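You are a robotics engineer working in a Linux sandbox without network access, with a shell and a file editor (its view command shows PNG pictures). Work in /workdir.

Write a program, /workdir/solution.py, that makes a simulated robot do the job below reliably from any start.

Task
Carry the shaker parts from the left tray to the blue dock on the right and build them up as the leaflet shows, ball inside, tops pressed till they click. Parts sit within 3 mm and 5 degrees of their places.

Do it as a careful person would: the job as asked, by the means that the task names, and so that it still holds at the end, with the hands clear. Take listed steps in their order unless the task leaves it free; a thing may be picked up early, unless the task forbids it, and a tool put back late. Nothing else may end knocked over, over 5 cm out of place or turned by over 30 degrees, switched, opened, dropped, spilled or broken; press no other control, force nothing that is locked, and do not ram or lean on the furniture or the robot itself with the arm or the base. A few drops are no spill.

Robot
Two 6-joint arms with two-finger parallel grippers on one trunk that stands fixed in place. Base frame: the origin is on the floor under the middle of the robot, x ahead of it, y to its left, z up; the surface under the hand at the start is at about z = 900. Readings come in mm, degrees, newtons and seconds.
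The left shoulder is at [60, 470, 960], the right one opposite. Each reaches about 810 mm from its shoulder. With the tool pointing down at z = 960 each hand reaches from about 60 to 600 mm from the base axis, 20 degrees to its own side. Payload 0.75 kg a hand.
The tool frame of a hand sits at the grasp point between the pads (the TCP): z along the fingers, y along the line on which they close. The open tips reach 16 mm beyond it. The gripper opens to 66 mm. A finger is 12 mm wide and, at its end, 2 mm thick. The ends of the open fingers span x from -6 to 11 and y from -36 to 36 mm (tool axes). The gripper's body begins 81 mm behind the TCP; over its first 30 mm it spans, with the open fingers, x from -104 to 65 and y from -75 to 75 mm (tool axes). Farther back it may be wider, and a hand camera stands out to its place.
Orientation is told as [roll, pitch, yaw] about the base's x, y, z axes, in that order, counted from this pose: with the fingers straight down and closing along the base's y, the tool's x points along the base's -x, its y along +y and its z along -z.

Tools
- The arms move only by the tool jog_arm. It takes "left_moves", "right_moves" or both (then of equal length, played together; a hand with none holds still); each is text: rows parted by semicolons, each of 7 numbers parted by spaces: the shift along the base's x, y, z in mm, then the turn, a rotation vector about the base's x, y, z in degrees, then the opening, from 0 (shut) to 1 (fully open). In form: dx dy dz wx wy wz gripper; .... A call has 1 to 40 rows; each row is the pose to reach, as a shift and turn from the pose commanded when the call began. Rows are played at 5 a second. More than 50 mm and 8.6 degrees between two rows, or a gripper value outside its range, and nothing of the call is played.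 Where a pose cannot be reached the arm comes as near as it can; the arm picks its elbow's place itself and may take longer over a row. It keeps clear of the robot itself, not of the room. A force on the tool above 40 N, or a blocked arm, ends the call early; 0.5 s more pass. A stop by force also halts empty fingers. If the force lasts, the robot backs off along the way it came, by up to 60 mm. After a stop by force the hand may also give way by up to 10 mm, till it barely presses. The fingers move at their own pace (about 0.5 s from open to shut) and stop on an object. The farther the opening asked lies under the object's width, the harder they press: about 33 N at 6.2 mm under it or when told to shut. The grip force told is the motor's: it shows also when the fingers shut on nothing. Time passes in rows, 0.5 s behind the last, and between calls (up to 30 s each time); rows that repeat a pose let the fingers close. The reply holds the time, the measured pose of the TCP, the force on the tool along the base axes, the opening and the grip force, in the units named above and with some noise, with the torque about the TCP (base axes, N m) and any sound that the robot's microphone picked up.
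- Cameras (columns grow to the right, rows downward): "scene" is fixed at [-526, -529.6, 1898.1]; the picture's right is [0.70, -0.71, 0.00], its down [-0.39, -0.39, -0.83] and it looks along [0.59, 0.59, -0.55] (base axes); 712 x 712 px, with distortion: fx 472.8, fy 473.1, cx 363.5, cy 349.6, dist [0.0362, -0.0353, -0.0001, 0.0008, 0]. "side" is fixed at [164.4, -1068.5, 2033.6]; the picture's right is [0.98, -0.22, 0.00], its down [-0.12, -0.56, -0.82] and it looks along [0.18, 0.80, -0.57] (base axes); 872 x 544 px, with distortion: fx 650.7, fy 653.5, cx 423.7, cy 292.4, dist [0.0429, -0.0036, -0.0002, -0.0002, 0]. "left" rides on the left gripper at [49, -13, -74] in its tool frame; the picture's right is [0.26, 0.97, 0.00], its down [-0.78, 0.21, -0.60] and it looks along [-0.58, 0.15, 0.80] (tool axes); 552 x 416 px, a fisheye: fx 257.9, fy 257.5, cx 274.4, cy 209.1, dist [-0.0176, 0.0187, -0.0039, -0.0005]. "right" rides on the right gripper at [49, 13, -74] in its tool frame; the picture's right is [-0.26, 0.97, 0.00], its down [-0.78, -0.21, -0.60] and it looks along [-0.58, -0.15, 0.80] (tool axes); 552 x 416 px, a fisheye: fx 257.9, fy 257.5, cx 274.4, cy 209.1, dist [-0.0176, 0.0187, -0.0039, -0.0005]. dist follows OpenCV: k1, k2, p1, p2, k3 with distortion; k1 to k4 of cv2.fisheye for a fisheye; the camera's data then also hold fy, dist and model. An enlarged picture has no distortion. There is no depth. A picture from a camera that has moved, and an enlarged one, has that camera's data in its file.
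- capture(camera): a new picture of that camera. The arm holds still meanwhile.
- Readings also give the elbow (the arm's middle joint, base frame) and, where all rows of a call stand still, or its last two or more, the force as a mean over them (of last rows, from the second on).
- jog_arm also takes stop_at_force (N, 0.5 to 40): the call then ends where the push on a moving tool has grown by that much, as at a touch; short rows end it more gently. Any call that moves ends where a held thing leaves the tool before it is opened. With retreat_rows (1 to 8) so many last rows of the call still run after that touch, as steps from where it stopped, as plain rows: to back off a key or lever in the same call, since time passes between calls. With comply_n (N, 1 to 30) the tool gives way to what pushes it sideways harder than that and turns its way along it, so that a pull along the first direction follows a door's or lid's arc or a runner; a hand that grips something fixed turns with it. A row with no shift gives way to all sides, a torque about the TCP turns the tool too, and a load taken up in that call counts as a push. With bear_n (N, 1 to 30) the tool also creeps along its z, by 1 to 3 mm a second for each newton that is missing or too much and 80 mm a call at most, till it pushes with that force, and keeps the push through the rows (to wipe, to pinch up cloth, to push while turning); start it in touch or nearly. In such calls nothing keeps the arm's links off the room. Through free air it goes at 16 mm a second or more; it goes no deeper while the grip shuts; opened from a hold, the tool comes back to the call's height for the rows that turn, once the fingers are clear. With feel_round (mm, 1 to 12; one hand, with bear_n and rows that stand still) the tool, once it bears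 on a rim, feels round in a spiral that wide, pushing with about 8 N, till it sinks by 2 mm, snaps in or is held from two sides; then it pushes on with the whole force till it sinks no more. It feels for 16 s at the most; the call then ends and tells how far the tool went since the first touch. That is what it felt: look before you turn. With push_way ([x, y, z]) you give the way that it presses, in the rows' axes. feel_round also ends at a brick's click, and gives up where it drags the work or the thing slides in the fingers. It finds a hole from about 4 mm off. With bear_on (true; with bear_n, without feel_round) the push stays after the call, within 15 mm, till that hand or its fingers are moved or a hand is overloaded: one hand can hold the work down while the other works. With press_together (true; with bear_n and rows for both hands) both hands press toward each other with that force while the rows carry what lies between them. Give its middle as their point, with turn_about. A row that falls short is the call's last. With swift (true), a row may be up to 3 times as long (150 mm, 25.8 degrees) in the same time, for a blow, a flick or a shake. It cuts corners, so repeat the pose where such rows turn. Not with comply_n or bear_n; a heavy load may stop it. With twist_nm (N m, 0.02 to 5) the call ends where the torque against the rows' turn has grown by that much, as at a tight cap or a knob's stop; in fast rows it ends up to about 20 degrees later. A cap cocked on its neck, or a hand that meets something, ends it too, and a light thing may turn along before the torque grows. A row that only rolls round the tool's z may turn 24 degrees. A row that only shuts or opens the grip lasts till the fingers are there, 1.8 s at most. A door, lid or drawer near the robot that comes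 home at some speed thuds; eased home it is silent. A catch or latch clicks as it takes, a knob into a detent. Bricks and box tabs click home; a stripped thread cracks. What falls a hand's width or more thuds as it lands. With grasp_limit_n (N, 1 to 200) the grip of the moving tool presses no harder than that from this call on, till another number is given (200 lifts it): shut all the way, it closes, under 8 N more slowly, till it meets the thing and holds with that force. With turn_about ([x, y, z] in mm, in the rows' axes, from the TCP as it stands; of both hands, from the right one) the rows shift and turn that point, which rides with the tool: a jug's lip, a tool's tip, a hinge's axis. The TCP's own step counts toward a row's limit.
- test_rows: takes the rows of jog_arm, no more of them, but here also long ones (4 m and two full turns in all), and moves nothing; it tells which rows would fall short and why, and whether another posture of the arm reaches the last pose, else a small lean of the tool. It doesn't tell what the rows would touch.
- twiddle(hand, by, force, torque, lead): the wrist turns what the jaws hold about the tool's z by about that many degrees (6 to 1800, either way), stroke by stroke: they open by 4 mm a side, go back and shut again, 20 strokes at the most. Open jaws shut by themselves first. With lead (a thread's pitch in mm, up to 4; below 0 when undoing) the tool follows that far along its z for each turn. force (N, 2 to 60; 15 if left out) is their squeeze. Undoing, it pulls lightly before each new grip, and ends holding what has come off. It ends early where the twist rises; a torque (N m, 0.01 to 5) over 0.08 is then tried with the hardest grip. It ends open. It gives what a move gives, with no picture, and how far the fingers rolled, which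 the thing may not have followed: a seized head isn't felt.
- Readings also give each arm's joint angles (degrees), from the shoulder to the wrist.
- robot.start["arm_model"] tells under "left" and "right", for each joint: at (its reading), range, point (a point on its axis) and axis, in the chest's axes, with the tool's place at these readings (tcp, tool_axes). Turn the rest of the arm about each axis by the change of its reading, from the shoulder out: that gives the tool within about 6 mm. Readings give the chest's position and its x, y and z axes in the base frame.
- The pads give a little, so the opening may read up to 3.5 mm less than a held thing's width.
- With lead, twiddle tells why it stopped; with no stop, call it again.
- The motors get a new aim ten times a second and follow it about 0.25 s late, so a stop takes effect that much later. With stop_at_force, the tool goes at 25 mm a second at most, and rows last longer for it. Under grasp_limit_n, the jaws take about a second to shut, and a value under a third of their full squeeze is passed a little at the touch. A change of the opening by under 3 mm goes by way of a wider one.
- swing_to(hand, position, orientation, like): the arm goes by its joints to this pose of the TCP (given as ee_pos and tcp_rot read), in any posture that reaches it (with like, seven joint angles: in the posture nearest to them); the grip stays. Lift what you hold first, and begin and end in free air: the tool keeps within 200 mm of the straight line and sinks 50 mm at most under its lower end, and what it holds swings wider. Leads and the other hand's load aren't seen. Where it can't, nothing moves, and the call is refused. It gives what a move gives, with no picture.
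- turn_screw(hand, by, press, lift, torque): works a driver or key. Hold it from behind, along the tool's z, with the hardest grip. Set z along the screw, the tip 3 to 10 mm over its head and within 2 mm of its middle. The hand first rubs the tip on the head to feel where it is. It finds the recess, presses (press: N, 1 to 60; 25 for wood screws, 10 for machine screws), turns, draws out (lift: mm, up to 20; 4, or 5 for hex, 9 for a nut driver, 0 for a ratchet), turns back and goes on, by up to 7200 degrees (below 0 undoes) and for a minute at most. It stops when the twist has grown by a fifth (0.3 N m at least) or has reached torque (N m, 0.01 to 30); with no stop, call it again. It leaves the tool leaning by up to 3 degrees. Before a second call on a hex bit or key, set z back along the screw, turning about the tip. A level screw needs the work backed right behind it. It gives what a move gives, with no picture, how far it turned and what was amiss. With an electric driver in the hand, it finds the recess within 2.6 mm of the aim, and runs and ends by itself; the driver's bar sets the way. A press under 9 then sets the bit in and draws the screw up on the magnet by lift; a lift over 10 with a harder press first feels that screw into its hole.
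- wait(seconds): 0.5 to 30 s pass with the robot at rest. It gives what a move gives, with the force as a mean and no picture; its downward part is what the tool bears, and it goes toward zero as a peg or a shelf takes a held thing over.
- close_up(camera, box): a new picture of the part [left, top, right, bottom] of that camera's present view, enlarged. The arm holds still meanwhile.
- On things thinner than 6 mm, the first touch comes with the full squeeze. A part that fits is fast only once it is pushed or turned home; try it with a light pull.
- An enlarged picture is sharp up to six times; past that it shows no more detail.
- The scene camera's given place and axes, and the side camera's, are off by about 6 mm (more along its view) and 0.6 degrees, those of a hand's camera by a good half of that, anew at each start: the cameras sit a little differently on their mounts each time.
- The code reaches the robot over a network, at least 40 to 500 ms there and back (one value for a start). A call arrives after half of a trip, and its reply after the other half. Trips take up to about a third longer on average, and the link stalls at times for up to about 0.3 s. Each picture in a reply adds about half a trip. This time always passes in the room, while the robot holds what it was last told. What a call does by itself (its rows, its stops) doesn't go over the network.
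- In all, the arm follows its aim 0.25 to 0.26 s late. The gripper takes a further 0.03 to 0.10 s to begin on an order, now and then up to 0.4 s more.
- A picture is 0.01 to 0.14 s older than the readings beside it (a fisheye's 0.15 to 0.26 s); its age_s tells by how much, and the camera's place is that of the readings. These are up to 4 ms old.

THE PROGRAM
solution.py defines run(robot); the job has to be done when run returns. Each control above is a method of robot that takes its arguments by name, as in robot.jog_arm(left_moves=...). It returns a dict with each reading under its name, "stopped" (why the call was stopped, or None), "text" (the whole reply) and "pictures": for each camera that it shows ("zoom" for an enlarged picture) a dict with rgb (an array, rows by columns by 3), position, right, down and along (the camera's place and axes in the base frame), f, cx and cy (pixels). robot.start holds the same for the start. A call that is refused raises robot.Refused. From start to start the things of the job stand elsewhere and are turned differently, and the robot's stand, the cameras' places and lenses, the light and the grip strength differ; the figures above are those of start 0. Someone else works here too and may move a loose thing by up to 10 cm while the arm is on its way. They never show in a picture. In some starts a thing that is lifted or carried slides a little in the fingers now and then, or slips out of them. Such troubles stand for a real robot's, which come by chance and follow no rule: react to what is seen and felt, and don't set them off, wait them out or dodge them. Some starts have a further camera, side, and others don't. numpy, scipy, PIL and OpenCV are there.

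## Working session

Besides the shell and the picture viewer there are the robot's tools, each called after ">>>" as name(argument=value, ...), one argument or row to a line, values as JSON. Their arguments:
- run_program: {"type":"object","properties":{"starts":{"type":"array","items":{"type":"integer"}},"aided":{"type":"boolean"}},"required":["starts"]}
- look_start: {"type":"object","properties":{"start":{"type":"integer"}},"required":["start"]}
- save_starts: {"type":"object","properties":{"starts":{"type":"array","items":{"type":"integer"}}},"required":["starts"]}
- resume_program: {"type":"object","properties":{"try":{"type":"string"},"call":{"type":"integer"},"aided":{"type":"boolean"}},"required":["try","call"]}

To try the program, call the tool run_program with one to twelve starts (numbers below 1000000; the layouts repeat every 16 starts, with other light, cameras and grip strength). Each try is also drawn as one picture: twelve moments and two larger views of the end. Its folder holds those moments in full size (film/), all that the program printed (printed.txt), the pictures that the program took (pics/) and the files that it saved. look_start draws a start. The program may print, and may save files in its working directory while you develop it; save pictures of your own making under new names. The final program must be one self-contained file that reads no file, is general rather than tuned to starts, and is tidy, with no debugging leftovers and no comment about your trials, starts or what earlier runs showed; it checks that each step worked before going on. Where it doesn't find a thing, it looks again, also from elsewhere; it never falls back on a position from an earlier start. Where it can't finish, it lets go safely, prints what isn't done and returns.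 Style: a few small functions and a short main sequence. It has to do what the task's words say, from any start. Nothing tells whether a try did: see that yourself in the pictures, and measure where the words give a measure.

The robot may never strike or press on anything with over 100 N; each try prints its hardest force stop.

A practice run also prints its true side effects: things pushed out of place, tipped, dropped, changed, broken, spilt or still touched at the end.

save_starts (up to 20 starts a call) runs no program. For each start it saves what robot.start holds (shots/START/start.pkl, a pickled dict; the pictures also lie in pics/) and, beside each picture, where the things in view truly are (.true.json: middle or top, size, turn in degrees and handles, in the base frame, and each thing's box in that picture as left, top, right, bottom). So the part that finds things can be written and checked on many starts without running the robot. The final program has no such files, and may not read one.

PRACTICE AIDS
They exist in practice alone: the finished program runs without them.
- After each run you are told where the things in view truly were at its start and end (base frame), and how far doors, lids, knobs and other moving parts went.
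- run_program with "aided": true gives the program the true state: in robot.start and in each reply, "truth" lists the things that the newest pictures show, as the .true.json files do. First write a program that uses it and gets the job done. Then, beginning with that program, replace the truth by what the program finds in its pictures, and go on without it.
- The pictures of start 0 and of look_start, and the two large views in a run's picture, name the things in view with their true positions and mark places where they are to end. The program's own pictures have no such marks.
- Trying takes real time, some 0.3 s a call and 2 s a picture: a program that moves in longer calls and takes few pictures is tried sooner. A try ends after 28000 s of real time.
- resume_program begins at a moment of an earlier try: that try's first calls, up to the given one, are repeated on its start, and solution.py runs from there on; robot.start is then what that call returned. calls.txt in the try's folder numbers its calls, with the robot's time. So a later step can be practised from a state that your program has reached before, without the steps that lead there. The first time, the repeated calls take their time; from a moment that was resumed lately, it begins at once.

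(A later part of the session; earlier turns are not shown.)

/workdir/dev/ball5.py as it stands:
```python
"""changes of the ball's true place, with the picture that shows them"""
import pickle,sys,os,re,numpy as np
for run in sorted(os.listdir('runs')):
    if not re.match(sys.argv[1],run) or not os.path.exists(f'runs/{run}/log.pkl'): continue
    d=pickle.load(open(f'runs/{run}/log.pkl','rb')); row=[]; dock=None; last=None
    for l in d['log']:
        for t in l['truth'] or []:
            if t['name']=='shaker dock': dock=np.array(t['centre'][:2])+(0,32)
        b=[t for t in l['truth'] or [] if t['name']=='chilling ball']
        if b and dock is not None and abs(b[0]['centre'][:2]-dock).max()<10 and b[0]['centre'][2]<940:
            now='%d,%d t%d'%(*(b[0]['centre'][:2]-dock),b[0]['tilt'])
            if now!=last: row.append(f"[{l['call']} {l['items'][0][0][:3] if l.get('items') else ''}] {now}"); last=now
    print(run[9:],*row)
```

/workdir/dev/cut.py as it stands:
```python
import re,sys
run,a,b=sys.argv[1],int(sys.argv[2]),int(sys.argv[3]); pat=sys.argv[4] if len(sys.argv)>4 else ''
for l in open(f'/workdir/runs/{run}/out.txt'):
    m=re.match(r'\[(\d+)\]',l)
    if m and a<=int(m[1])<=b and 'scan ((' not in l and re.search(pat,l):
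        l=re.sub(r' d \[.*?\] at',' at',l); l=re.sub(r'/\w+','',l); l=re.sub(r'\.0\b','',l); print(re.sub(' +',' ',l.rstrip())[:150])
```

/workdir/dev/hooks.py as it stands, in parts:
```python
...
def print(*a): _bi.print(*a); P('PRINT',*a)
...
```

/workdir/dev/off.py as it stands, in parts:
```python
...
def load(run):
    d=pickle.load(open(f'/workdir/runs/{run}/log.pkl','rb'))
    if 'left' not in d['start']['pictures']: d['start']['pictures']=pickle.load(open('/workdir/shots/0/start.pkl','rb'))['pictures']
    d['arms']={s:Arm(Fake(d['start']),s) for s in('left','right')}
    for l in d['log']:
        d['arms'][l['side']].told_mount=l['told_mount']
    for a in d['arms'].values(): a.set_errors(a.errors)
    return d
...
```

View /workdir/v/a.png

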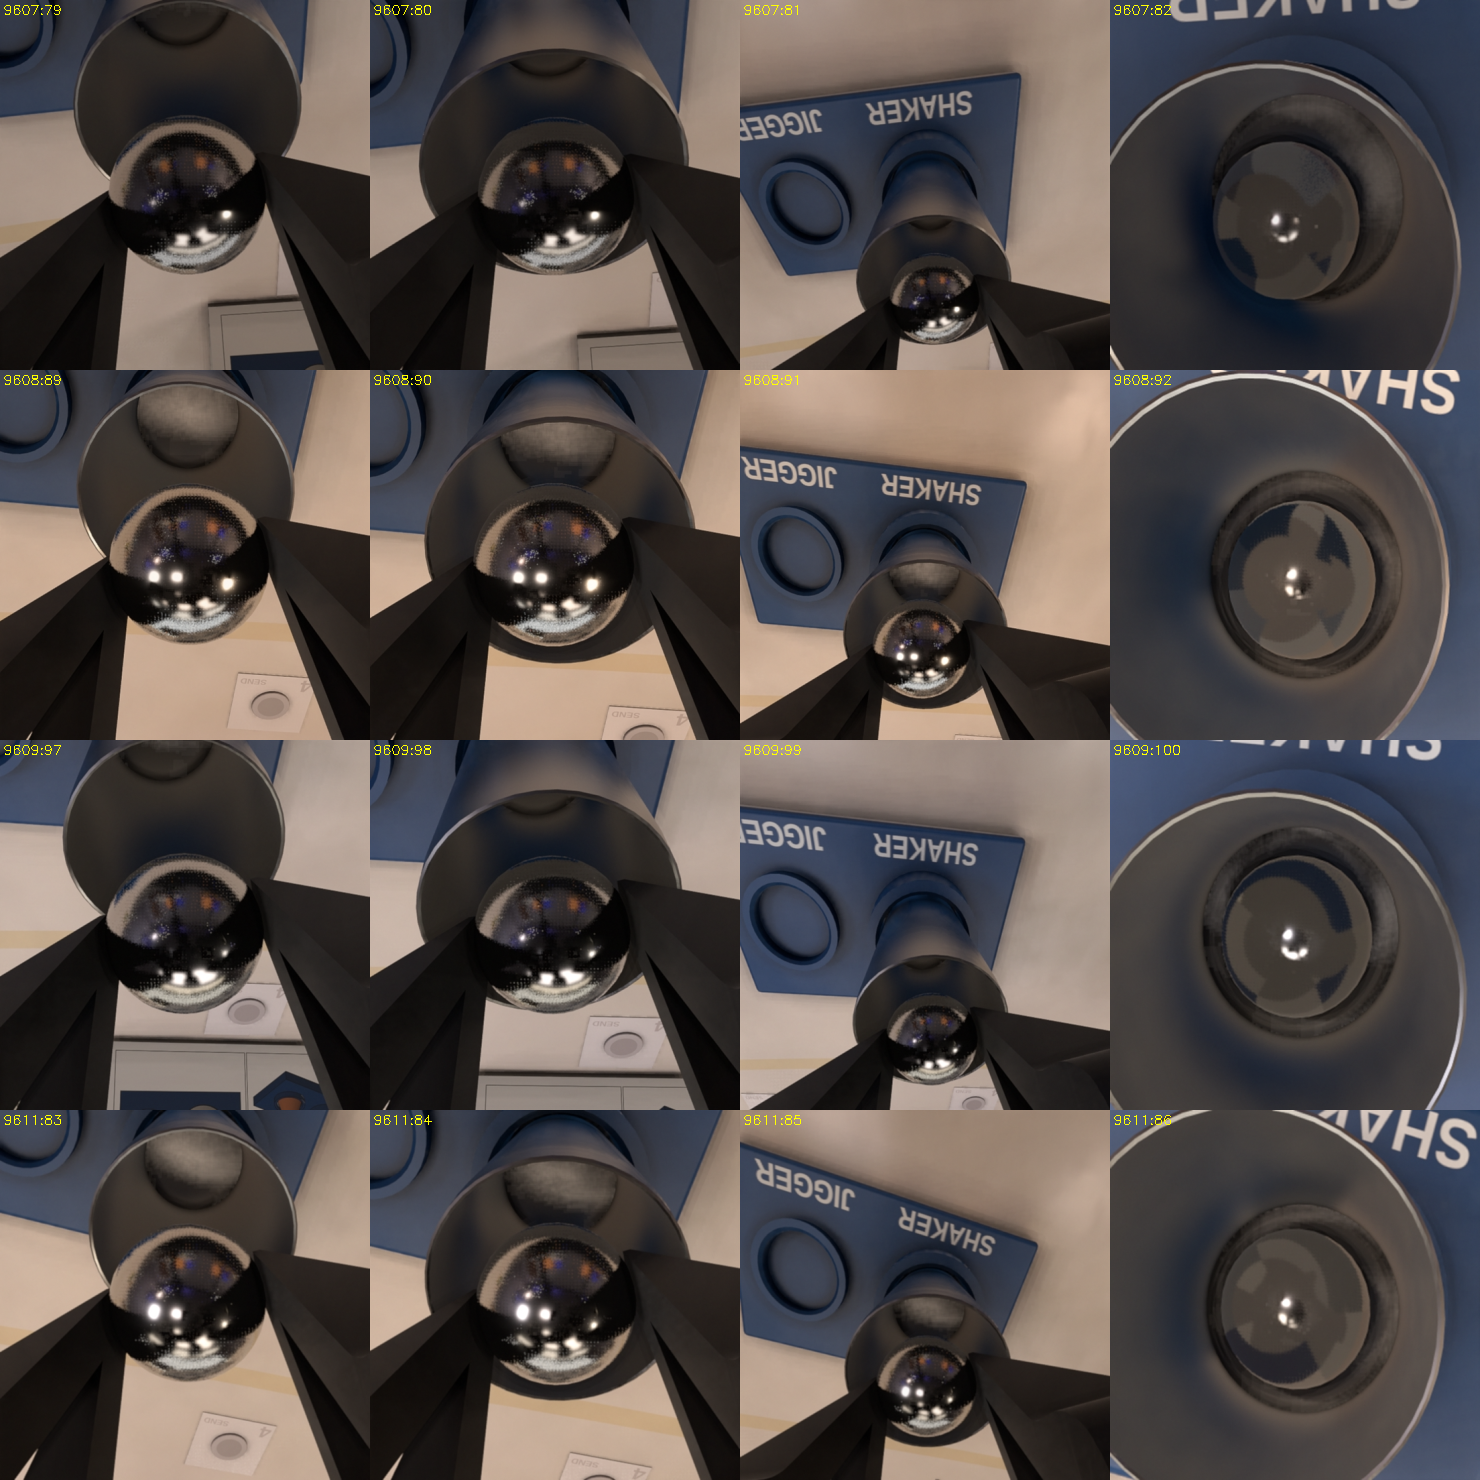

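```bash
cd /workdir && cat > dev/ball7.py <<'E'
import pickle,sys,os,re,numpy as np
for run in sys.argv[1:]:
    d=pickle.load(open(f'runs/{run}/log.pkl','rb')); T={int(l.split()[0]):float(l.split()[1]) for l in open(f'runs/{run}/calls.txt')}
    print(run)
    for l in d['log']:
        t={o['name']:o for o in l['truth'] or []}
        if 'shaker tin' in t and t['shaker tin']['centre'][1]<-200 and t['shaker tin']['centre'][2]<972:
            f=lambda n:(t[n]['centre'],t[n]['tilt'],t[n]['yaw']) if n in t else ''
            if 'chilling ball' in t and t['chilling ball']['centre'][1]<-200: print(l['call'],T[l['call']],'/'.join([n for n in l['stack'] if n not in('sight','sightings','measure')][:2]),l.get('items',[['']])[0][0],f('shaker tin'),f('chilling ball'))
print(t['shaker tin'])
E
python dev/ball7.py 044_start9608 044_start9609 044_start9611; python dev/ball5.py '04[01]'
```

```text
044_start9608
313 408.5 aim_anew/bring_over tin's mouth ([371.0, -338.0, 969.0], 0, 24.0) ([369.0, -339.0, 1066.0], 3, 0.0)
316 411.3 check_hold/bring_over ball ([371.0, -338.0, 969.0], 0, 24.0) ([369.0, -336.0, 1060.0], 3, 0.0)
338 429.0 check_hold/put_in_ball ball ([371.0, -338.0, 969.0], 0, 24.0) ([369.0, -338.0, 1026.0], 3, 0.0)
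340 430.5 aim_anew/put_in_ball tin's mouth ([371.0, -338.0, 969.0], 0, 24.0) ([369.0, -338.0, 1026.0], 3, 0.0)
356 447.0 seen_at_goal/verify ball ([371.0, -338.0, 969.0], 0, 24.0) ([371.0, -338.0, 936.0], 3, 0.0)
360 454.1 look/scan  ([371.0, -338.0, 969.0], 0, 24.0) ([371.0, -338.0, 936.0], 3, 0.0)
361 454.3 notice/scan strainer ([371.0, -338.0, 969.0], 0, 24.0) ([371.0, -338.0, 936.0], 3, 0.0)
364 458.8 look/scan  ([371.0, -338.0, 969.0], 0, 24.0) ([371.0, -338.0, 936.0], 3, 0.0)
365 459.0 notice/scan strainer ([371.0, -338.0, 969.0], 0, 24.0) ([371.0, -338.0, 936.0], 3, 0.0)
368 464.2 look/scan  ([371.0, -338.0, 969.0], 0, 24.0) ([371.0, -338.0, 936.0], 3, 0.0)
371 472.2 remeasure/pick strainer ([371.0, -338.0, 969.0], 0, 24.0) ([371.0, -338.0, 936.0], 3, 0.0)
376 481.6 look/take_stock  ([371.0, -338.0, 969.0], 0, 24.0) ([371.0, -338.0, 936.0], 3, 0.0)
380 487.3 look/take_stock  ([371.0, -338.0, 969.0], 0, 24.0) ([371.0, -338.0, 936.0], 3, 0.0)
384 493.6 look/scan  ([371.0, -338.0, 969.0], 0, 24.0) ([371.0, -338.0, 936.0], 3, 0.0)
385 493.8 notice/scan strainer ([371.0, -338.0, 969.0], 0, 24.0) ([371.0, -338.0, 936.0], 3, 0.0)
388 498.7 look/scan  ([371.0, -338.0, 969.0], 0, 24.0) ([371.0, -338.0, 936.0], 3, 0.0)
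389 498.9 notice/scan strainer ([371.0, -338.0, 969.0], 0, 24.0) ([371.0, -338.0, 936.0], 3, 0.0)
392 504.4 look/scan  ([371.0, -338.0, 969.0], 0, 24.0) ([371.0, -338.0, 936.0], 3, 0.0)
395 511.8 remeasure/pick strainer ([371.0, -338.0, 969.0], 0, 24.0) ([371.0, -338.0, 936.0], 3, 0.0)
400 517.2 remeasure/pick strainer ([371.0, -338.0, 969.0], 0, 24.0) ([371.0, -338.0, 936.0], 3, 0.0)
405 522.7 remeasure/pick strainer ([371.0, -338.0, 969.0], 0, 24.0) ([371.0, -338.0, 936.0], 3, 0.0)
409 532.7 check_hold/pick strainer ([371.0, -338.0, 969.0], 0, 24.0) ([371.0, -338.0, 936.0], 3, 0.0)
414 540.5 check_hold/set_down strainer ([371.0, -338.0, 969.0], 0, 24.0) ([371.0, -338.0, 936.0], 3, 0.0)
426 554.3 shift/fetch strainer ([371.0, -338.0, 969.0], 0, 24.0) ([371.0, -338.0, 936.0], 3, 0.0)
431 568.0 remeasure/pick strainer ([371.0, -338.0, 969.0], 0, 24.0) ([371.0, -338.0, 936.0], 3, 0.0)
436 573.4 remeasure/pick strainer ([371.0, -338.0, 969.0], 0, 24.0) ([371.0, -338.0, 936.0], 3, 0.0)
441 579.3 remeasure/pick strainer ([371.0, -338.0, 969.0], 0, 24.0) ([371.0, -338.0, 936.0], 3, 0.0)
449 596.0 look/take_stock  ([371.0, -338.0, 969.0], 0, 24.0) ([371.0, -338.0, 936.0], 3, 0.0)
454 603.1 look/take_stock  ([371.0, -338.0, 969.0], 0, 24.0) ([371.0, -338.0, 936.0], 3, 0.0)
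458 609.9 look/scan  ([371.0, -338.0, 969.0], 0, 24.0) ([371.0, -338.0, 936.0], 3, 0.0)
459 610.1 notice/scan strainer ([371.0, -338.0, 969.0], 0, 24.0) ([371.0, -338.0, 936.0], 3, 0.0)
462 614.7 look/scan  ([371.0, -338.0, 969.0], 0, 24.0) ([371.0, -338.0, 936.0], 3, 0.0)
463 614.9 notice/scan strainer ([371.0, -338.0, 969.0], 0, 24.0) ([371.0, -338.0, 936.0], 3, 0.0)
467 626.6 remeasure/pick strainer ([371.0, -338.0, 969.0], 0, 24.0) ([371.0, -338.0, 936.0], 3, 0.0)
472 632.0 remeasure/pick strainer ([371.0, -338.0, 969.0], 0, 24.0) ([371.0, -338.0, 936.0], 3, 0.0)
479 640.2 remeasure/pick strainer ([371.0, -338.0, 969.0], 0, 24.0) ([371.0, -338.0, 936.0], 3, 0.0)
483 645.7 check_hold/pick strainer ([371.0, -338.0, 969.0], 0, 24.0) ([371.0, -338.0, 936.0], 3, 0.0)
487 653.0 aim_anew/bring_over tin's mouth ([371.0, -338.0, 969.0], 0, 24.0) ([371.0, -338.0, 936.0], 3, 0.0)
490 656.0 check_hold/bring_over strainer ([371.0, -338.0, 969.0], 0, 24.0) ([371.0, -338.0, 936.0], 3, 0.0)
505 669.1 check_hold/put_on strainer ([371.0, -338.0, 969.0], 0, 24.0) ([371.0, -338.0, 936.0], 3, 0.0)
512 679.6 seen_at_goal/verify strainer ([371.0, -338.0, 969.0], 0, 25.0) ([371.0, -338.0, 936.0], 4, 0.0)
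539 706.7 seen_at_goal/verify strainer ([371.0, -338.0, 969.0], 0, 25.0) ([371.0, -338.0, 936.0], 3, 0.0)
543 713.8 look/scan  ([371.0, -338.0, 969.0], 0, 25.0) ([371.0, -338.0, 936.0], 3, 0.0)
544 714.1 notice/scan cap ([371.0, -338.0, 969.0], 0, 25.0) ([371.0, -338.0, 936.0], 3, 0.0)
547 718.3 look/scan  ([371.0, -338.0, 969.0], 0, 25.0) ([371.0, -338.0, 936.0], 3, 0.0)
548 718.6 notice/scan cap ([371.0, -338.0, 969.0], 0, 25.0) ([371.0, -338.0, 936.0], 3, 0.0)
551 724.4 look/scan  ([371.0, -338.0, 969.0], 0, 25.0) ([371.0, -338.0, 936.0], 3, 0.0)
554 728.0 look/scan  ([371.0, -338.0, 969.0], 0, 25.0) ([371.0, -338.0, 936.0], 3, 0.0)
557 737.4 remeasure/pick cap ([371.0, -338.0, 969.0], 0, 25.0) ([371.0, -338.0, 936.0], 3, 0.0)
562 742.6 remeasure/pick cap ([371.0, -338.0, 969.0], 0, 25.0) ([371.0, -338.0, 936.0], 3, 0.0)
569 750.4 remeasure/pick cap ([371.0, -338.0, 969.0], 0, 25.0) ([371.0, -338.0, 936.0], 3, 0.0)
573 755.5 check_hold/pick cap ([371.0, -338.0, 969.0], 0, 25.0) ([371.0, -338.0, 936.0], 3, 0.0)
576 761.4 check_hold/set_down cap ([371.0, -338.0, 969.0], 0, 25.0) ([371.0, -338.0, 936.0], 3, 0.0)
595 780.8 shift/fetch cap ([371.0, -338.0, 969.0], 0, 25.0) ([371.0, -338.0, 936.0], 3, 0.0)
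600 796.1 remeasure/pick cap ([371.0, -338.0, 969.0], 0, 25.0) ([371.0, -338.0, 936.0], 3, 0.0)
604 800.1 remeasure/pick cap ([371.0, -338.0, 969.0], 0, 25.0) ([371.0, -338.0, 936.0], 3, 0.0)
609 805.7 remeasure/pick cap ([371.0, -338.0, 969.0], 0, 25.0) ([371.0, -338.0, 936.0], 3, 0.0)
613 811.4 check_hold/pick cap ([371.0, -338.0, 969.0], 0, 25.0) ([371.0, -338.0, 936.0], 3, 0.0)
617 818.4 aim_anew/bring_over strainer ([371.0, -338.0, 969.0], 0, 25.0) ([371.0, -338.0, 936.0], 3, 0.0)
620 821.5 check_hold/bring_over cap ([371.0, -338.0, 969.0], 0, 25.0) ([371.0, -338.0, 936.0], 3, 0.0)
644 841.5 check_hold/put_on cap ([371.0, -338.0, 969.0], 0, 25.0) ([371.0, -339.0, 936.0], 3, 0.0)
650 850.5 seen_at_goal/verify cap ([371.0, -338.0, 969.0], 0, 25.0) ([371.0, -339.0, 936.0], 3, 0.0)
673 874.3 seen_at_goal/verify cap ([371.0, -338.0, 969.0], 0, 25.0) ([372.0, -339.0, 936.0], 3, 0.0)
677 880.8 look/scan  ([371.0, -338.0, 969.0], 0, 25.0) ([372.0, -339.0, 936.0], 3, 0.0)
678 881.0 notice/scan jigger ([371.0, -338.0, 969.0], 0, 25.0) ([372.0, -339.0, 936.0], 3, 0.0)
681 885.4 look/scan  ([371.0, -338.0, 969.0], 0, 25.0) ([372.0, -339.0, 936.0], 3, 0.0)
682 885.6 notice/scan jigger ([371.0, -338.0, 969.0], 0, 25.0) ([372.0, -339.0, 936.0], 3, 0.0)
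685 890.8 look/scan  ([371.0, -338.0, 969.0], 0, 25.0) ([372.0, -339.0, 936.0], 3, 0.0)
688 898.4 remeasure/pick jigger ([371.0, -338.0, 969.0], 0, 25.0) ([372.0, -339.0, 936.0], 3, 0.0)
693 903.6 remeasure/pick jigger ([371.0, -338.0, 969.0], 0, 25.0) ([372.0, -339.0, 936.0], 3, 0.0)
698 909.2 remeasure/pick jigger ([371.0, -338.0, 969.0], 0, 25.0) ([372.0, -339.0, 936.0], 3, 0.0)
702 914.6 check_hold/pick jigger ([371.0, -338.0, 969.0], 0, 25.0) ([372.0, -339.0, 936.0], 3, 0.0)
705 919.2 check_hold/set_down jigger ([371.0, -338.0, 969.0], 0, 25.0) ([372.0, -339.0, 936.0], 3, 0.0)
720 935.3 shift/fetch jigger ([371.0, -338.0, 969.0], 0, 25.0) ([372.0, -339.0, 936.0], 3, 0.0)
726 952.4 remeasure/pick jigger ([371.0, -338.0, 969.0], 0, 25.0) ([372.0, -339.0, 936.0], 3, 0.0)
731 957.5 remeasure/pick jigger ([371.0, -338.0, 969.0], 0, 25.0) ([372.0, -339.0, 936.0], 3, 0.0)
740 967.9 remeasure/pick jigger ([371.0, -338.0, 969.0], 0, 25.0) ([372.0, -339.0, 936.0], 3, 0.0)
744 973.5 check_hold/pick jigger ([371.0, -338.0, 969.0], 0, 25.0) ([372.0, -339.0, 936.0], 3, 0.0)
748 982.6 aim_anew/bring_over jigger seat ([371.0, -338.0, 969.0], 0, 25.0) ([372.0, -339.0, 936.0], 3, 0.0)
751 985.5 check_hold/bring_over jigger ([371.0, -338.0, 969.0], 0, 25.0) ([372.0, -339.0, 936.0], 3, 0.0)
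769 1000.5 check_hold/put_on jigger ([371.0, -338.0, 969.0], 0, 25.0) ([372.0, -339.0, 936.0], 3, 0.0)
780 1016.6 seen_at_goal/verify jigger ([371.0, -338.0, 969.0], 0, 25.0) ([372.0, -339.0, 936.0], 3, 0.0)
783 1020.8 seen_at_goal/verify cap ([371.0, -338.0, 969.0], 0, 25.0) ([372.0, -339.0, 936.0], 3, 0.0)
044_start9609
420 548.5 aim_anew/bring_over tin's mouth ([421.0, -338.0, 969.0], 0, -33.0) ([422.0, -339.0, 1069.0], 16, -177.0)
423 551.4 check_hold/bring_over ball ([421.0, -338.0, 969.0], 0, -33.0) ([421.0, -340.0, 1059.0], 16, -177.0)
443 567.5 check_hold/put_in_ball ball ([421.0, -338.0, 969.0], 0, -33.0) ([421.0, -337.0, 1028.0], 15, -177.0)
445 569.0 aim_anew/put_in_ball tin's mouth ([421.0, -338.0, 969.0], 0, -33.0) ([420.0, -337.0, 1028.0], 15, -177.0)
467 590.4 seen_at_goal/verify ball ([421.0, -338.0, 969.0], 0, -33.0) ([420.0, -338.0, 936.0], 14, -177.0)
471 597.3 look/scan  ([421.0, -338.0, 969.0], 0, -33.0) ([420.0, -338.0, 936.0], 14, -177.0)
472 597.6 notice/scan strainer ([421.0, -338.0, 969.0], 0, -33.0) ([420.0, -338.0, 936.0], 14, -177.0)
475 602.2 look/scan  ([421.0, -338.0, 969.0], 0, -33.0) ([420.0, -338.0, 936.0], 14, -177.0)
476 602.4 notice/scan strainer ([421.0, -338.0, 969.0], 0, -33.0) ([420.0, -338.0, 936.0], 14, -177.0)
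479 607.6 look/scan  ([421.0, -338.0, 969.0], 0, -33.0) ([420.0, -338.0, 936.0], 14, -177.0)
482 616.0 remeasure/pick strainer ([421.0, -338.0, 969.0], 0, -33.0) ([420.0, -338.0, 936.0], 14, -177.0)
487 621.6 remeasure/pick strainer ([421.0, -338.0, 969.0], 0, -33.0) ([420.0, -338.0, 936.0], 14, -177.0)
492 627.4 remeasure/pick strainer ([421.0, -338.0, 969.0], 0, -33.0) ([420.0, -338.0, 936.0], 14, -177.0)
496 633.1 check_hold/pick strainer ([421.0, -338.0, 969.0], 0, -33.0) ([420.0, -338.0, 936.0], 14, -177.0)
500 640.0 check_hold/set_down strainer ([421.0, -338.0, 969.0], 0, -33.0) ([420.0, -338.0, 936.0], 14, -177.0)
513 657.1 shift/fetch strainer ([421.0, -338.0, 969.0], 0, -33.0) ([420.0, -338.0, 936.0], 14, -177.0)
518 672.2 remeasure/pick strainer ([421.0, -338.0, 969.0], 0, -33.0) ([420.0, -338.0, 936.0], 14, -177.0)
523 683.5 look/take_stock  ([421.0, -338.0, 969.0], 0, -33.0) ([420.0, -338.0, 936.0], 14, -177.0)
527 689.5 look/take_stock  ([421.0, -338.0, 969.0], 0, -33.0) ([420.0, -338.0, 936.0], 14, -177.0)
530 694.4 look/scan  ([421.0, -338.0, 969.0], 0, -33.0) ([420.0, -338.0, 936.0], 14, -177.0)
531 694.7 notice/scan strainer ([421.0, -338.0, 969.0], 0, -33.0) ([420.0, -338.0, 936.0], 14, -177.0)
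535 704.8 look/scan  ([421.0, -338.0, 969.0], 0, -33.0) ([420.0, -338.0, 936.0], 14, -177.0)
536 705.0 notice/scan strainer ([421.0, -338.0, 969.0], 0, -33.0) ([420.0, -338.0, 936.0], 14, -177.0)
540 717.3 remeasure/pick strainer ([421.0, -338.0, 969.0], 0, -33.0) ([420.0, -338.0, 936.0], 14, -177.0)
546 723.9 remeasure/pick strainer ([421.0, -338.0, 969.0], 0, -33.0) ([420.0, -338.0, 936.0], 14, -177.0)
552 731.0 remeasure/pick strainer ([421.0, -338.0, 969.0], 0, -33.0) ([420.0, -338.0, 936.0], 14, -177.0)
556 736.6 check_hold/pick strainer ([421.0, -338.0, 969.0], 0, -33.0) ([420.0, -338.0, 936.0], 14, -177.0)
560 744.6 aim_anew/bring_over tin's mouth ([421.0, -338.0, 969.0], 0, -33.0) ([420.0, -338.0, 936.0], 14, -177.0)
563 747.8 check_hold/bring_over strainer ([421.0, -338.0, 969.0], 0, -33.0) ([420.0, -338.0, 936.0], 14, -177.0)
580 762.5 check_hold/put_on strainer ([421.0, -338.0, 969.0], 0, -33.0) ([420.0, -338.0, 936.0], 14, -177.0)
587 772.6 seen_at_goal/verify strainer ([421.0, -338.0, 969.0], 0, -33.0) ([420.0, -338.0, 936.0], 14, -177.0)
613 799.3 seen_at_goal/verify strainer ([421.0, -338.0, 969.0], 0, -33.0) ([420.0, -338.0, 936.0], 14, -177.0)
617 807.5 look/scan  ([421.0, -338.0, 969.0], 0, -33.0) ([420.0, -338.0, 936.0], 14, -177.0)
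618 807.9 notice/scan cap ([421.0, -338.0, 969.0], 0, -33.0) ([420.0, -338.0, 936.0], 14, -177.0)
621 812.2 look/scan  ([421.0, -338.0, 969.0], 0, -33.0) ([420.0, -338.0, 936.0], 14, -177.0)
622 812.5 notice/scan cap ([421.0, -338.0, 969.0], 0, -33.0) ([420.0, -338.0, 936.0], 14, -177.0)
625 817.4 look/scan  ([421.0, -338.0, 969.0], 0, -33.0) ([420.0, -338.0, 936.0], 14, -177.0)
629 826.9 remeasure/pick cap ([421.0, -338.0, 969.0], 0, -33.0) ([420.0, -338.0, 936.0], 14, -177.0)
633 831.2 remeasure/pick cap ([421.0, -338.0, 969.0], 0, -33.0) ([420.0, -338.0, 936.0], 14, -177.0)
639 838.1 remeasure/pick cap ([421.0, -338.0, 969.0], 0, -33.0) ([420.0, -338.0, 936.0], 14, -177.0)
643 843.5 check_hold/pick cap ([421.0, -338.0, 969.0], 0, -33.0) ([420.0, -338.0, 936.0], 14, -177.0)
647 848.7 check_hold/set_down cap ([421.0, -338.0, 969.0], 0, -33.0) ([420.0, -338.0, 936.0], 14, -177.0)
662 867.3 shift/fetch cap ([421.0, -338.0, 969.0], 0, -33.0) ([420.0, -338.0, 936.0], 14, -177.0)
667 883.0 remeasure/pick cap ([421.0, -338.0, 969.0], 0, -33.0) ([420.0, -338.0, 936.0], 14, -177.0)
672 888.4 remeasure/pick cap ([421.0, -338.0, 969.0], 0, -33.0) ([420.0, -338.0, 936.0], 14, -177.0)
684 902.6 remeasure/pick cap ([421.0, -338.0, 969.0], 0, -33.0) ([420.0, -338.0, 936.0], 14, -177.0)
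688 908.1 check_hold/pick cap ([421.0, -338.0, 969.0], 0, -33.0) ([420.0, -338.0, 936.0], 14, -177.0)
692 915.8 aim_anew/bring_over strainer ([421.0, -338.0, 969.0], 0, -33.0) ([420.0, -338.0, 936.0], 14, -177.0)
695 918.7 check_hold/bring_over cap ([421.0, -338.0, 969.0], 0, -33.0) ([420.0, -338.0, 936.0], 14, -177.0)
715 935.3 check_hold/put_on cap ([421.0, -338.0, 969.0], 0, -33.0) ([420.0, -339.0, 936.0], 14, -177.0)
722 945.5 seen_at_goal/verify cap ([421.0, -338.0, 969.0], 0, -33.0) ([420.0, -339.0, 936.0], 14, -177.0)
747 971.8 seen_at_goal/verify cap ([421.0, -338.0, 969.0], 0, -33.0) ([419.0, -339.0, 936.0], 14, -177.0)
751 979.2 look/scan  ([421.0, -338.0, 969.0], 0, -33.0) ([419.0, -339.0, 936.0], 14, -177.0)
752 979.4 notice/scan jigger ([421.0, -338.0, 969.0], 0, -33.0) ([419.0, -339.0, 936.0], 14, -177.0)
755 984.0 look/scan  ([421.0, -338.0, 969.0], 0, -33.0) ([419.0, -339.0, 936.0], 14, -177.0)
756 984.2 notice/scan jigger ([421.0, -338.0, 969.0], 0, -33.0) ([419.0, -339.0, 936.0], 14, -177.0)
757 985.0 notice/scan cup ([421.0, -338.0, 969.0], 0, -33.0) ([419.0, -339.0, 936.0], 14, -177.0)
760 990.2 look/scan  ([421.0, -338.0, 969.0], 0, -33.0) ([419.0, -339.0, 936.0], 14, -177.0)
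763 999.2 remeasure/pick jigger ([421.0, -338.0, 969.0], 0, -33.0) ([419.0, -339.0, 936.0], 14, -177.0)
768 1004.8 remeasure/pick jigger ([421.0, -338.0, 969.0], 0, -33.0) ([419.0, -339.0, 936.0], 14, -177.0)
775 1013.2 remeasure/pick jigger ([421.0, -338.0, 969.0], 0, -33.0) ([419.0, -339.0, 936.0], 14, -177.0)
779 1018.8 check_hold/pick jigger ([421.0, -338.0, 969.0], 0, -33.0) ([419.0, -339.0, 936.0], 14, -177.0)
783 1025.0 check_hold/set_down jigger ([421.0, -338.0, 969.0], 0, -33.0) ([419.0, -339.0, 936.0], 14, -177.0)
799 1043.8 shift/fetch jigger ([421.0, -338.0, 969.0], 0, -33.0) ([419.0, -339.0, 936.0], 14, -177.0)
804 1058.0 remeasure/pick jigger ([421.0, -338.0, 969.0], 0, -33.0) ([419.0, -339.0, 936.0], 14, -177.0)
808 1062.3 remeasure/pick jigger ([421.0, -338.0, 969.0], 0, -33.0) ([419.0, -339.0, 936.0], 14, -177.0)
814 1069.4 remeasure/pick jigger ([421.0, -338.0, 969.0], 0, -33.0) ([419.0, -339.0, 936.0], 14, -177.0)
818 1075.0 check_hold/pick jigger ([421.0, -338.0, 969.0], 0, -33.0) ([419.0, -339.0, 936.0], 14, -177.0)
822 1084.5 aim_anew/bring_over jigger seat ([421.0, -338.0, 969.0], 0, -33.0) ([419.0, -339.0, 936.0], 14, -177.0)
825 1087.4 check_hold/bring_over jigger ([421.0, -338.0, 969.0], 0, -33.0) ([419.0, -339.0, 936.0], 14, -177.0)
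849 1107.8 check_hold/put_on jigger ([421.0, -338.0, 969.0], 0, -33.0) ([419.0, -339.0, 936.0], 14, -177.0)
858 1122.5 seen_at_goal/verify jigger ([421.0, -338.0, 969.0], 0, -33.0) ([419.0, -339.0, 936.0], 14, -177.0)
862 1128.0 seen_at_goal/verify cap ([421.0, -338.0, 969.0], 0, -33.0) ([419.0, -339.0, 936.0], 14, -177.0)
044_start9611
303 424.6 aim_anew/bring_over tin's mouth ([371.0, -287.0, 969.0], 0, -47.0) ([370.0, -288.0, 1065.0], 0, -86.0)
306 427.7 check_hold/bring_over ball ([371.0, -287.0, 969.0], 0, -47.0) ([369.0, -287.0, 1056.0], 1, -86.0)
329 446.8 check_hold/put_in_ball ball ([371.0, -287.0, 969.0], 0, -47.0) ([370.0, -287.0, 1025.0], 1, -86.0)
331 448.5 aim_anew/put_in_ball tin's mouth ([371.0, -287.0, 969.0], 0, -47.0) ([369.0, -287.0, 1025.0], 1, -86.0)
349 468.3 seen_at_goal/verify ball ([371.0, -287.0, 969.0], 0, -47.0) ([371.0, -287.0, 936.0], 2, -86.0)
353 475.1 look/scan  ([371.0, -287.0, 969.0], 0, -47.0) ([371.0, -287.0, 936.0], 2, -86.0)
354 475.4 notice/scan strainer ([371.0, -287.0, 969.0], 0, -47.0) ([371.0, -287.0, 936.0], 2, -86.0)
357 480.2 look/scan  ([371.0, -287.0, 969.0], 0, -47.0) ([371.0, -287.0, 936.0], 2, -86.0)
358 480.5 notice/scan strainer ([371.0, -287.0, 969.0], 0, -47.0) ([371.0, -287.0, 936.0], 2, -86.0)
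361 486.4 look/scan  ([371.0, -287.0, 969.0], 0, -47.0) ([371.0, -287.0, 936.0], 2, -86.0)
364 490.4 look/scan  ([371.0, -287.0, 969.0], 0, -47.0) ([371.0, -287.0, 936.0], 2, -86.0)
367 500.3 remeasure/pick strainer ([371.0, -287.0, 969.0], 0, -47.0) ([371.0, -287.0, 936.0], 2, -86.0)
372 506.0 remeasure/pick strainer ([371.0, -287.0, 969.0], 0, -47.0) ([371.0, -287.0, 936.0], 2, -86.0)
379 514.5 remeasure/pick strainer ([371.0, -287.0, 969.0], 0, -47.0) ([371.0, -287.0, 936.0], 2, -86.0)
388 530.6 look/take_stock  ([371.0, -287.0, 969.0], 0, -47.0) ([371.0, -287.0, 936.0], 2, -86.0)
393 537.1 look/take_stock  ([371.0, -287.0, 969.0], 0, -47.0) ([371.0, -287.0, 936.0], 2, -86.0)
397 543.2 look/scan  ([371.0, -287.0, 969.0], 0, -47.0) ([371.0, -287.0, 936.0], 2, -86.0)
398 543.5 notice/scan strainer ([371.0, -287.0, 969.0], 0, -47.0) ([371.0, -287.0, 936.0], 2, -86.0)
401 548.3 look/scan  ([371.0, -287.0, 969.0], 0, -47.0) ([371.0, -287.0, 936.0], 2, -86.0)
402 548.6 notice/scan strainer ([371.0, -287.0, 969.0], 0, -47.0) ([371.0, -287.0, 936.0], 2, -86.0)
405 554.5 look/scan  ([371.0, -287.0, 969.0], 0, -47.0) ([371.0, -287.0, 936.0], 2, -86.0)
409 559.5 look/scan  ([371.0, -287.0, 969.0], 0, -47.0) ([371.0, -287.0, 936.0], 2, -86.0)
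412 568.8 remeasure/pick strainer ([371.0, -287.0, 969.0], 0, -47.0) ([371.0, -287.0, 936.0], 2, -86.0)
416 573.1 remeasure/pick strainer ([371.0, -287.0, 969.0], 0, -47.0) ([371.0, -287.0, 936.0], 2, -86.0)
422 580.4 remeasure/pick strainer ([371.0, -287.0, 969.0], 0, -47.0) ([371.0, -287.0, 936.0], 2, -86.0)
426 586.1 check_hold/pick strainer ([371.0, -287.0, 969.0], 0, -47.0) ([371.0, -287.0, 936.0], 2, -86.0)
431 595.1 check_hold/set_down strainer ([371.0, -287.0, 969.0], 0, -47.0) ([371.0, -287.0, 936.0], 2, -86.0)
451 626.4 look/scan  ([371.0, -287.0, 969.0], 0, -47.0) ([371.0, -287.0, 936.0], 2, -86.0)
452 626.7 notice/scan strainer ([371.0, -287.0, 969.0], 0, -47.0) ([371.0, -287.0, 936.0], 2, -86.0)
455 631.6 look/scan  ([371.0, -287.0, 969.0], 0, -47.0) ([371.0, -287.0, 936.0], 2, -86.0)
456 631.9 notice/scan strainer ([371.0, -287.0, 969.0], 0, -47.0) ([371.0, -287.0, 936.0], 2, -86.0)
459 637.1 remeasure/pick strainer ([371.0, -287.0, 969.0], 0, -47.0) ([371.0, -287.0, 936.0], 2, -86.0)
465 643.8 remeasure/pick strainer ([371.0, -287.0, 969.0], 0, -47.0) ([371.0, -287.0, 936.0], 2, -86.0)
470 649.9 remeasure/pick strainer ([371.0, -287.0, 969.0], 0, -47.0) ([371.0, -287.0, 936.0], 2, -86.0)
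474 655.5 check_hold/pick strainer ([371.0, -287.0, 969.0], 0, -47.0) ([371.0, -287.0, 936.0], 2, -86.0)
478 662.4 aim_anew/bring_over tin's mouth ([371.0, -287.0, 969.0], 0, -47.0) ([371.0, -287.0, 936.0], 2, -86.0)
481 665.6 check_hold/bring_over strainer ([371.0, -287.0, 969.0], 0, -47.0) ([371.0, -287.0, 936.0], 2, -86.0)
497 679.9 check_hold/put_on strainer ([371.0, -287.0, 969.0], 0, -47.0) ([371.0, -287.0, 936.0], 1, -86.0)
503 690.8 seen_at_goal/verify strainer ([371.0, -287.0, 969.0], 0, -47.0) ([371.0, -287.0, 936.0], 1, -86.0)
532 721.9 seen_at_goal/verify strainer ([371.0, -287.0, 969.0], 0, -47.0) ([371.0, -287.0, 936.0], 1, -85.0)
536 728.7 look/scan  ([371.0, -287.0, 969.0], 0, -47.0) ([371.0, -287.0, 936.0], 1, -85.0)
537 729.1 notice/scan cap ([371.0, -287.0, 969.0], 0, -47.0) ([371.0, -287.0, 936.0], 1, -85.0)
540 733.5 look/scan  ([371.0, -287.0, 969.0], 0, -47.0) ([371.0, -287.0, 936.0], 1, -85.0)
541 733.9 notice/scan cap ([371.0, -287.0, 969.0], 0, -47.0) ([371.0, -287.0, 936.0], 1, -85.0)
544 740.1 look/scan  ([371.0, -287.0, 969.0], 0, -47.0) ([371.0, -287.0, 936.0], 1, -85.0)
547 744.0 look/scan  ([371.0, -287.0, 969.0], 0, -47.0) ([371.0, -287.0, 936.0], 1, -85.0)
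551 754.5 remeasure/pick cap ([371.0, -287.0, 969.0], 0, -47.0) ([371.0, -287.0, 936.0], 1, -85.0)
555 758.6 remeasure/pick cap ([371.0, -287.0, 969.0], 0, -47.0) ([371.0, -287.0, 936.0], 1, -85.0)
562 767.0 remeasure/pick cap ([371.0, -287.0, 969.0], 0, -47.0) ([371.0, -287.0, 936.0], 1, -85.0)
566 772.8 check_hold/pick cap ([371.0, -287.0, 969.0], 0, -47.0) ([371.0, -287.0, 936.0], 1, -85.0)
571 781.8 check_hold/set_down cap ([371.0, -287.0, 969.0], 0, -47.0) ([371.0, -287.0, 936.0], 1, -85.0)
584 797.4 shift/fetch cap ([371.0, -287.0, 969.0], 0, -47.0) ([371.0, -287.0, 936.0], 1, -85.0)
589 812.5 remeasure/pick cap ([371.0, -287.0, 969.0], 0, -47.0) ([371.0, -287.0, 936.0], 1, -85.0)
595 819.0 remeasure/pick cap ([371.0, -287.0, 969.0], 0, -47.0) ([371.0, -287.0, 936.0], 1, -85.0)
603 828.6 remeasure/pick cap ([371.0, -287.0, 969.0], 0, -47.0) ([371.0, -287.0, 936.0], 1, -85.0)
607 834.2 check_hold/pick cap ([371.0, -287.0, 969.0], 0, -47.0) ([371.0, -287.0, 936.0], 1, -85.0)
612 842.3 aim_anew/bring_over strainer ([371.0, -287.0, 969.0], 0, -47.0) ([371.0, -287.0, 936.0], 1, -85.0)
615 845.3 check_hold/bring_over cap ([371.0, -287.0, 969.0], 0, -47.0) ([371.0, -287.0, 936.0], 1, -85.0)
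632 859.9 check_hold/put_on cap ([371.0, -287.0, 969.0], 0, -47.0) ([372.0, -287.0, 936.0], 3, -85.0)
639 871.7 seen_at_goal/verify cap ([371.0, -287.0, 969.0], 0, -47.0) ([372.0, -287.0, 936.0], 3, -85.0)
666 900.5 seen_at_goal/verify cap ([371.0, -287.0, 969.0], 0, -47.0) ([372.0, -286.0, 936.0], 3, -85.0)
670 908.4 look/scan  ([371.0, -287.0, 969.0], 0, -47.0) ([372.0, -286.0, 936.0], 3, -85.0)
671 908.7 notice/scan jigger ([371.0, -287.0, 969.0], 0, -47.0) ([372.0, -286.0, 936.0], 3, -85.0)
674 913.3 look/scan  ([371.0, -287.0, 969.0], 0, -47.0) ([372.0, -286.0, 936.0], 3, -85.0)
675 913.6 notice/scan jigger ([371.0, -287.0, 969.0], 0, -47.0) ([372.0, -286.0, 936.0], 3, -85.0)
679 925.5 remeasure/pick jigger ([371.0, -287.0, 969.0], 0, -47.0) ([372.0, -286.0, 936.0], 3, -85.0)
684 931.1 remeasure/pick jigger ([371.0, -287.0, 969.0], 0, -47.0) ([372.0, -286.0, 936.0], 3, -85.0)
689 937.2 remeasure/pick jigger ([371.0, -287.0, 969.0], 0, -47.0) ([372.0, -286.0, 936.0], 3, -85.0)
693 943.3 check_hold/pick jigger ([371.0, -287.0, 969.0], 0, -47.0) ([372.0, -286.0, 936.0], 3, -85.0)
697 952.7 aim_anew/bring_over jigger seat ([371.0, -287.0, 969.0], 0, -47.0) ([372.0, -286.0, 936.0], 3, -85.0)
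700 955.6 check_hold/bring_over jigger ([371.0, -287.0, 969.0], 0, -47.0) ([372.0, -286.0, 936.0], 3, -85.0)
717 970.6 check_hold/put_on jigger ([371.0, -287.0, 969.0], 0, -47.0) ([372.0, -286.0, 936.0], 3, -85.0)
727 986.9 seen_at_goal/verify jigger ([371.0, -287.0, 969.0], 0, -47.0) ([372.0, -286.0, 936.0], 3, -85.0)
730 991.4 seen_at_goal/verify cap ([371.0, -287.0, 969.0], 0, -47.0) ([372.0, -286.0, 936.0], 3, -85.0)
{'name': 'shaker tin', 'centre': [371.0, -287.0, 969.0], 'size': [57.0, 57.0, 105.0], 'yaw': -47.0, 'tilt': 0, 'foot_top_z': [916.0, 1021.0]}
7201 [354 bal] 1,-1 t2 [445 str] 2,-1 t4 [451 str] 2,-2 t5 [579 cap] 3,-2 t8 [585 cap] 3,-2 t9
7210 [369 bal] 1,-1 t2 [511 str] 2,-1 t1 [548 str] 2,-1 t2 [636 cap] 3,-1 t4 [665 cap] 3,-1 t3
8015 [357 bal] 1,1 t1 [446 str] 1,1 t0 [453 str] 2,1 t5 [568 cap] 2,1 t4
8026 [364 bal] 2,1 t6 [452 str] 2,1 t5 [583 cap] 3,1 t4 [615 cap] 2,2 t4
8030 [347 bal] 1,1 t151 [472 str] 0,0 t151 [574 cap] 1,0 t151 [605 cap] 0,0 t152
8049 [359 bal] 1,0 t2 [452 str] 1,0 t3 [578 cap] 2,0 t5 [608 cap] 1,0 t4
8056 [343 bal] 1,1 t0 [463 str] 1,1 t1 [560 cap] 2,1 t1 [590 cap] 2,0 t1
8062 [345 bal] 0,0 t154 [468 str] -1,0 t154 [597 cap] -1,0 t153
8073 [347 bal] 0,0 t1 [465 str] 0,0 t2 [620 cap] -1,-1 t3
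8088 [370 bal] 1,0 t1 [466 str] 5,1 t16 [472 str] 1,1 t2 [495 str] 2,1 t3 [596 cap] 3,1 t5 [628 cap] 2,1 t5
8003 [354 bal] 0,1 t2 [406 str] 1,1 t2 [523 cap] 1,1 t3
8005 [353 bal] 1,0 t2 [564 cap] 2,0 t2 [594 cap] 1,-1 t3
8013 [356 bal] 1,0 t97 [630 cap] 1,0 t96
8018 [354 bal] 1,1 t1 [448 str] 1,1 t2 [484 str] 1,1 t0 [604 cap] 1,2 t1
8028 [594 bal] 2,0 t2 [716 str] 1,0 t1 [769 cap] 2,0 t1
8032 [365 bal] 1,0 t3 [454 str] 1,0 t2 [486 str] 1,0 t3
8038 [375 bal] -3,0 t2 [456 str] -3,1 t2 [555 cap] -2,0 t2 [589 cap] -2,1 t2
8047 [343 bal] 1,0 t1 [433 str] 2,-3 t12 [440 str] 0,-1 t5 [466 str] 1,-2 t7 [519 cap] 1,-2 t8 [550 cap] 1,-2 t7
8052 [343 bal] 1,0 t1
8054 [342 bal] 1,0 t4 [394 str] 1,0 t3 [425 str] 1,0 t5 [527 cap] 1,0 t4 [558 cap] 1,0 t5
8074 [323 ] 5,1 t10 [438 str] 5,0 t10 [472 str] 5,1 t10 [602 cap] 5,1 t9
8097 [385 bal] 1,0 t1 [523 str] 1,1 t1 [623 cap] 2,1 t2
```

```bash
cd /workdir && cat > dev/ball8.py <<'E'
import pickle,sys,os,re,numpy as np
np.set_printoptions(precision=1,suppress=True,linewidth=200)
run=sys.argv[1]; a,b=int(sys.argv[2]),int(sys.argv[3])
d=pickle.load(open(f'runs/{run}/log.pkl','rb')); T={int(l.split()[0]):float(l.split()[1]) for l in open(f'runs/{run}/calls.txt')}
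p0=None
for p in d['plays']:
    if a<=p['call']<=b:
        x=(p['pose']@[3.5,0,16,1])[:3]; p0=x if p0 is None else p0
        print(p['call'],'%.0f'%T[p['call']],*('%.1f'%v for v in x-p0),'F%.0f'%p['push'],p['stack'][1][:5],end=' | ')
E
python dev/ball8.py 044_start9611 619 634; echo; python dev/ball8.py 044_start9611 644 662; echo; echo;  python dev/ball8.py 044_start9609 702 717; echo; python dev/ball8.py 044_start9609 727 743; echo; python dev/cut.py 044_start9611 610 667;  python dev/cut.py 044_start9609 690 748
```

```text
619 850 0.0 0.0 0.0 F3 land | 620 851 -0.2 0.1 -1.4 F4 land | 621 851 -0.0 -0.1 -3.6 F3 land | 622 852 -0.3 -0.2 -6.3 F4 land | 623 853 0.1 -0.5 -7.1 F2 land | 624 854 0.2 -0.7 -9.5 F6 land | 625 855 0.1 -0.7 -12.1 F3 land | 626 855 0.6 -0.7 -12.7 F4 land | 627 856 0.2 -1.1 -15.5 F3 land | 628 857 0.5 -1.1 -16.7 F3 land | 629 858 0.7 -1.0 -18.3 F4 land | 630 859 0.8 -0.8 -19.7 F4 land | 633 863 1.2 -1.7 -20.5 F0 relea | 634 865 -0.1 -1.6 21.4 F-4 move | 
644 880 0.0 0.0 0.0 F-0 move | 645 880 0.0 -0.1 0.2 F-1 land | 646 881 1.4 -0.4 0.5 F2 land | 647 882 1.6 -0.1 0.1 F5 land | 648 883 1.4 -0.2 -2.2 F4 land | 649 884 1.1 -0.3 -2.6 F4 land | 650 884 0.6 -0.8 -4.4 F4 land | 651 885 0.7 -0.7 -4.9 F4 land | 652 886 0.5 -0.4 -6.6 F5 land | 653 887 0.0 -0.4 -6.6 F5 land | 654 888 0.2 -0.2 -6.7 F6 land | 655 888 0.2 -0.1 -6.7 F9 land | 656 889 0.2 -0.1 -6.7 F11 press | 657 890 -0.0 -0.3 -7.0 F13 press | 658 891 0.6 -0.1 -7.5 F14 press | 659 892 0.6 -0.2 -7.4 F10 relax | 660 892 0.5 -0.3 -7.4 F6 relax | 661 893 -0.4 -0.7 -7.3 F-3 relax | 662 895 0.5 -0.9 26.6 F-5 move | 

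702 926 0.0 0.0 0.0 F4 land | 703 926 0.1 0.0 -0.4 F3 land | 704 927 0.1 0.1 -1.4 F3 land | 705 928 0.2 0.1 -2.6 F3 land | 706 929 1.0 0.4 -4.5 F4 land | 707 929 0.7 -0.4 -6.7 F3 land | 708 930 0.8 -0.4 -8.0 F3 land | 709 931 0.4 -0.6 -9.4 F4 land | 710 932 0.8 -0.5 -9.6 F4 land | 711 933 0.7 -0.5 -11.2 F2 land | 712 933 1.3 -0.1 -11.7 F4 land | 713 934 0.7 -0.5 -15.3 F3 land | 716 938 0.3 -0.6 -15.2 F0 relea | 717 940 0.1 -0.6 25.0 F-5 move | 
727 953 0.0 0.0 0.0 F4 land | 728 954 0.4 0.2 -0.8 F4 land | 729 955 0.2 0.1 -3.4 F4 land | 730 956 0.6 0.3 -4.2 F4 land | 731 956 0.4 1.2 -6.0 F5 land | 732 957 0.1 0.9 -5.8 F6 land | 733 958 0.3 1.1 -5.9 F8 land | 734 959 0.1 1.0 -5.9 F9 land | 735 960 0.2 1.0 -5.9 F10 press | 736 960 0.0 0.9 -6.0 F12 press | 737 961 -0.3 0.9 -6.3 F13 press | 738 962 -0.6 0.6 -6.9 F15 press | 739 963 -1.0 0.7 -6.8 F6 relax | 740 963 -1.1 0.8 -6.7 F5 relax | 741 964 -0.5 0.9 -6.5 F-2 relax | 742 966 0.4 1.3 22.7 F-5 move | 743 968 0.4 0.9 32.9 F-6 move | 
[612] #134 r aim_anew strainer 0.86 at [ 372.7 -285.7 1039.8] lean 0.2 ([371, -287, 1039], 0)
[615] #135 r check_hold cap 0.88 [0.88, 0.91] at [ 373.2 -285.9 1093.9] lean 0.8 ([372, -287, 1093], 2)
[630] landed [0.72 0.12 2.71] 3.9
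[632] #136 r check_hold cap 0.86 [0.86, 0.85] at [ 373.3 -285.3 1065.4] lean 1.5 ([372, -287, 1064], 2)
[639] #137 r seen_at_goal cap 0.78 [0.78, 0.83] at [ 373.1 -285.2 1063.3] lean 0.5 ([371, -287, 1064], 0)
[639] seen_at_goal ('cap', True)
[655] landed [-0.28 -0.15 0.89] 9.3
[658] HEARD snap jog_arm ['play', 'nudge', 'press', 'tamp'] [4.7, 1.2, 13.9]
[662] tamp cap
[666] #138 r seen_at_goal cap 0.81 [0.81, 0.82] at [ 372.6 -285.5 1062.7] lean 0.4 ([371, -287, 1062], 0)
[666] seen_at_goal ('cap', True)
[666] install ('cap', 900.4)
[692] #142 r aim_anew strainer 0.88 at [ 425.9 -339.1 1039.6] lean 0.5 ([421, -338, 1039], 0)
[695] #143 r check_hold cap 0.90 [0.9, 0.9] at [ 425.4 -339. 1096.7] lean 2 ([420, -338, 1095], 1)
[713] landed [-0.02 -0.19 2.22] 3.2
[715] #144 r check_hold cap 0.84 [0.84, 0.83] at [ 425.7 -339.3 1065.2] lean 0.6 ([421, -338, 1064], 1)
[722] #145 r seen_at_goal cap 0.87 [0.87, 0.89] at [ 426.5 -339.1 1063.1] lean 0.7 ([421, -338, 1064], 0)
[722] seen_at_goal ('cap', True)
[734] landed [-0.37 -0. 1.19] 9.4
[738] HEARD snap jog_arm ['play', 'nudge', 'press', 'tamp'] [6.2, 1.6, 14.6]
[742] tamp cap
[747] #146 r seen_at_goal cap 0.84 [0.84, 0.86] at [ 425.8 -339. 1062.5] lean 0.6 ([421, -338, 1062], 0)
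[747] seen_at_goal ('cap', True)
[747] install ('cap', 971.7)
```

```bash
cd /workdir && ls runs/043_start9607/pics/*.json | sed -n 80,83p; grep -n "capture\|close_up" runs/043_start9607/calls.txt | sed -n 76,80p; awk 'NR>=305 && NR<=335 {printf "%s:%s:%s ", $1,$2,$4}' runs/043_start9607/calls.txt; echo; cat dev/replay.py | head -30; grep -n "stayed" runs/041_start8028/out.txt
```

```text
runs/043_start9607/pics/335_zoom.json
runs/043_start9607/pics/358_zoom.json
runs/043_start9607/pics/360_zoom.json
runs/043_start9607/pics/374_zoom.json
296:296 418.1 s close_up
318:318 437.9 s close_up
320:320 439.4 s close_up
333:333 454.3 s close_up
337:337 461.6 s close_up
305:427.3:jog_arm 306:428.1:jog_arm 307:429.0:jog_arm 308:429.8:jog_arm 309:430.6:jog_arm 310:431.5:jog_arm 311:432.3:jog_arm 312:433.2:jog_arm 313:434.1:jog_arm 314:434.9:jog_arm 315:435.8:jog_arm 316:436.6:jog_arm 317:437.8:wait 318:437.9:close_up 319:439.3:wait 320:439.4:close_up 321:440.6:jog_arm 322:441.5:jog_arm 323:442.3:jog_arm 324:443.2:jog_arm 325:444.1:jog_arm 326:444.9:jog_arm 327:446.1:jog_arm 328:447.4:jog_arm 329:449.8:jog_arm 330:451.7:jog_arm 331:453.0:jog_arm 332:454.1:wait 333:454.3:close_up 334:457.4:jog_arm 335:460.3:jog_arm 


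# ======== development: play logged aims again, with the truth after each
def _run(robot):
    RUN,A,B=REPLAY
    d=_pk.load(open(f'/workdir/runs/{RUN}/log.pkl','rb')); robot.start=d['start']; arm=Arm(robot,'right'); arm.set_errors(d['x'][18:36])
    plays=[p for p in d['plays'] if p['side']=='right']; arm.aim=[p for p in plays if p['call']<=A][-1]['aim']; arm.opening=girth(STRAINER)-11
    for p in plays:
        if A<p['call']<=B:
            arm.play([p['aim']]); t={o['name']:o for o in robot.close_up(camera='right',box=[176,108,376,308])['truth']}
            P(p['call'],place(arm.pose).round(1),place(p['pose']).round(1),arm.push,*[(*map(int,t[n]['centre']),t[n]['tilt']) for n in('chilling ball','shaker tin','strainer top') if n in t])
REPLAY=('024_start323',350,364)
158:[497] PRINT Mishap: the ball stayed in the hand.
```

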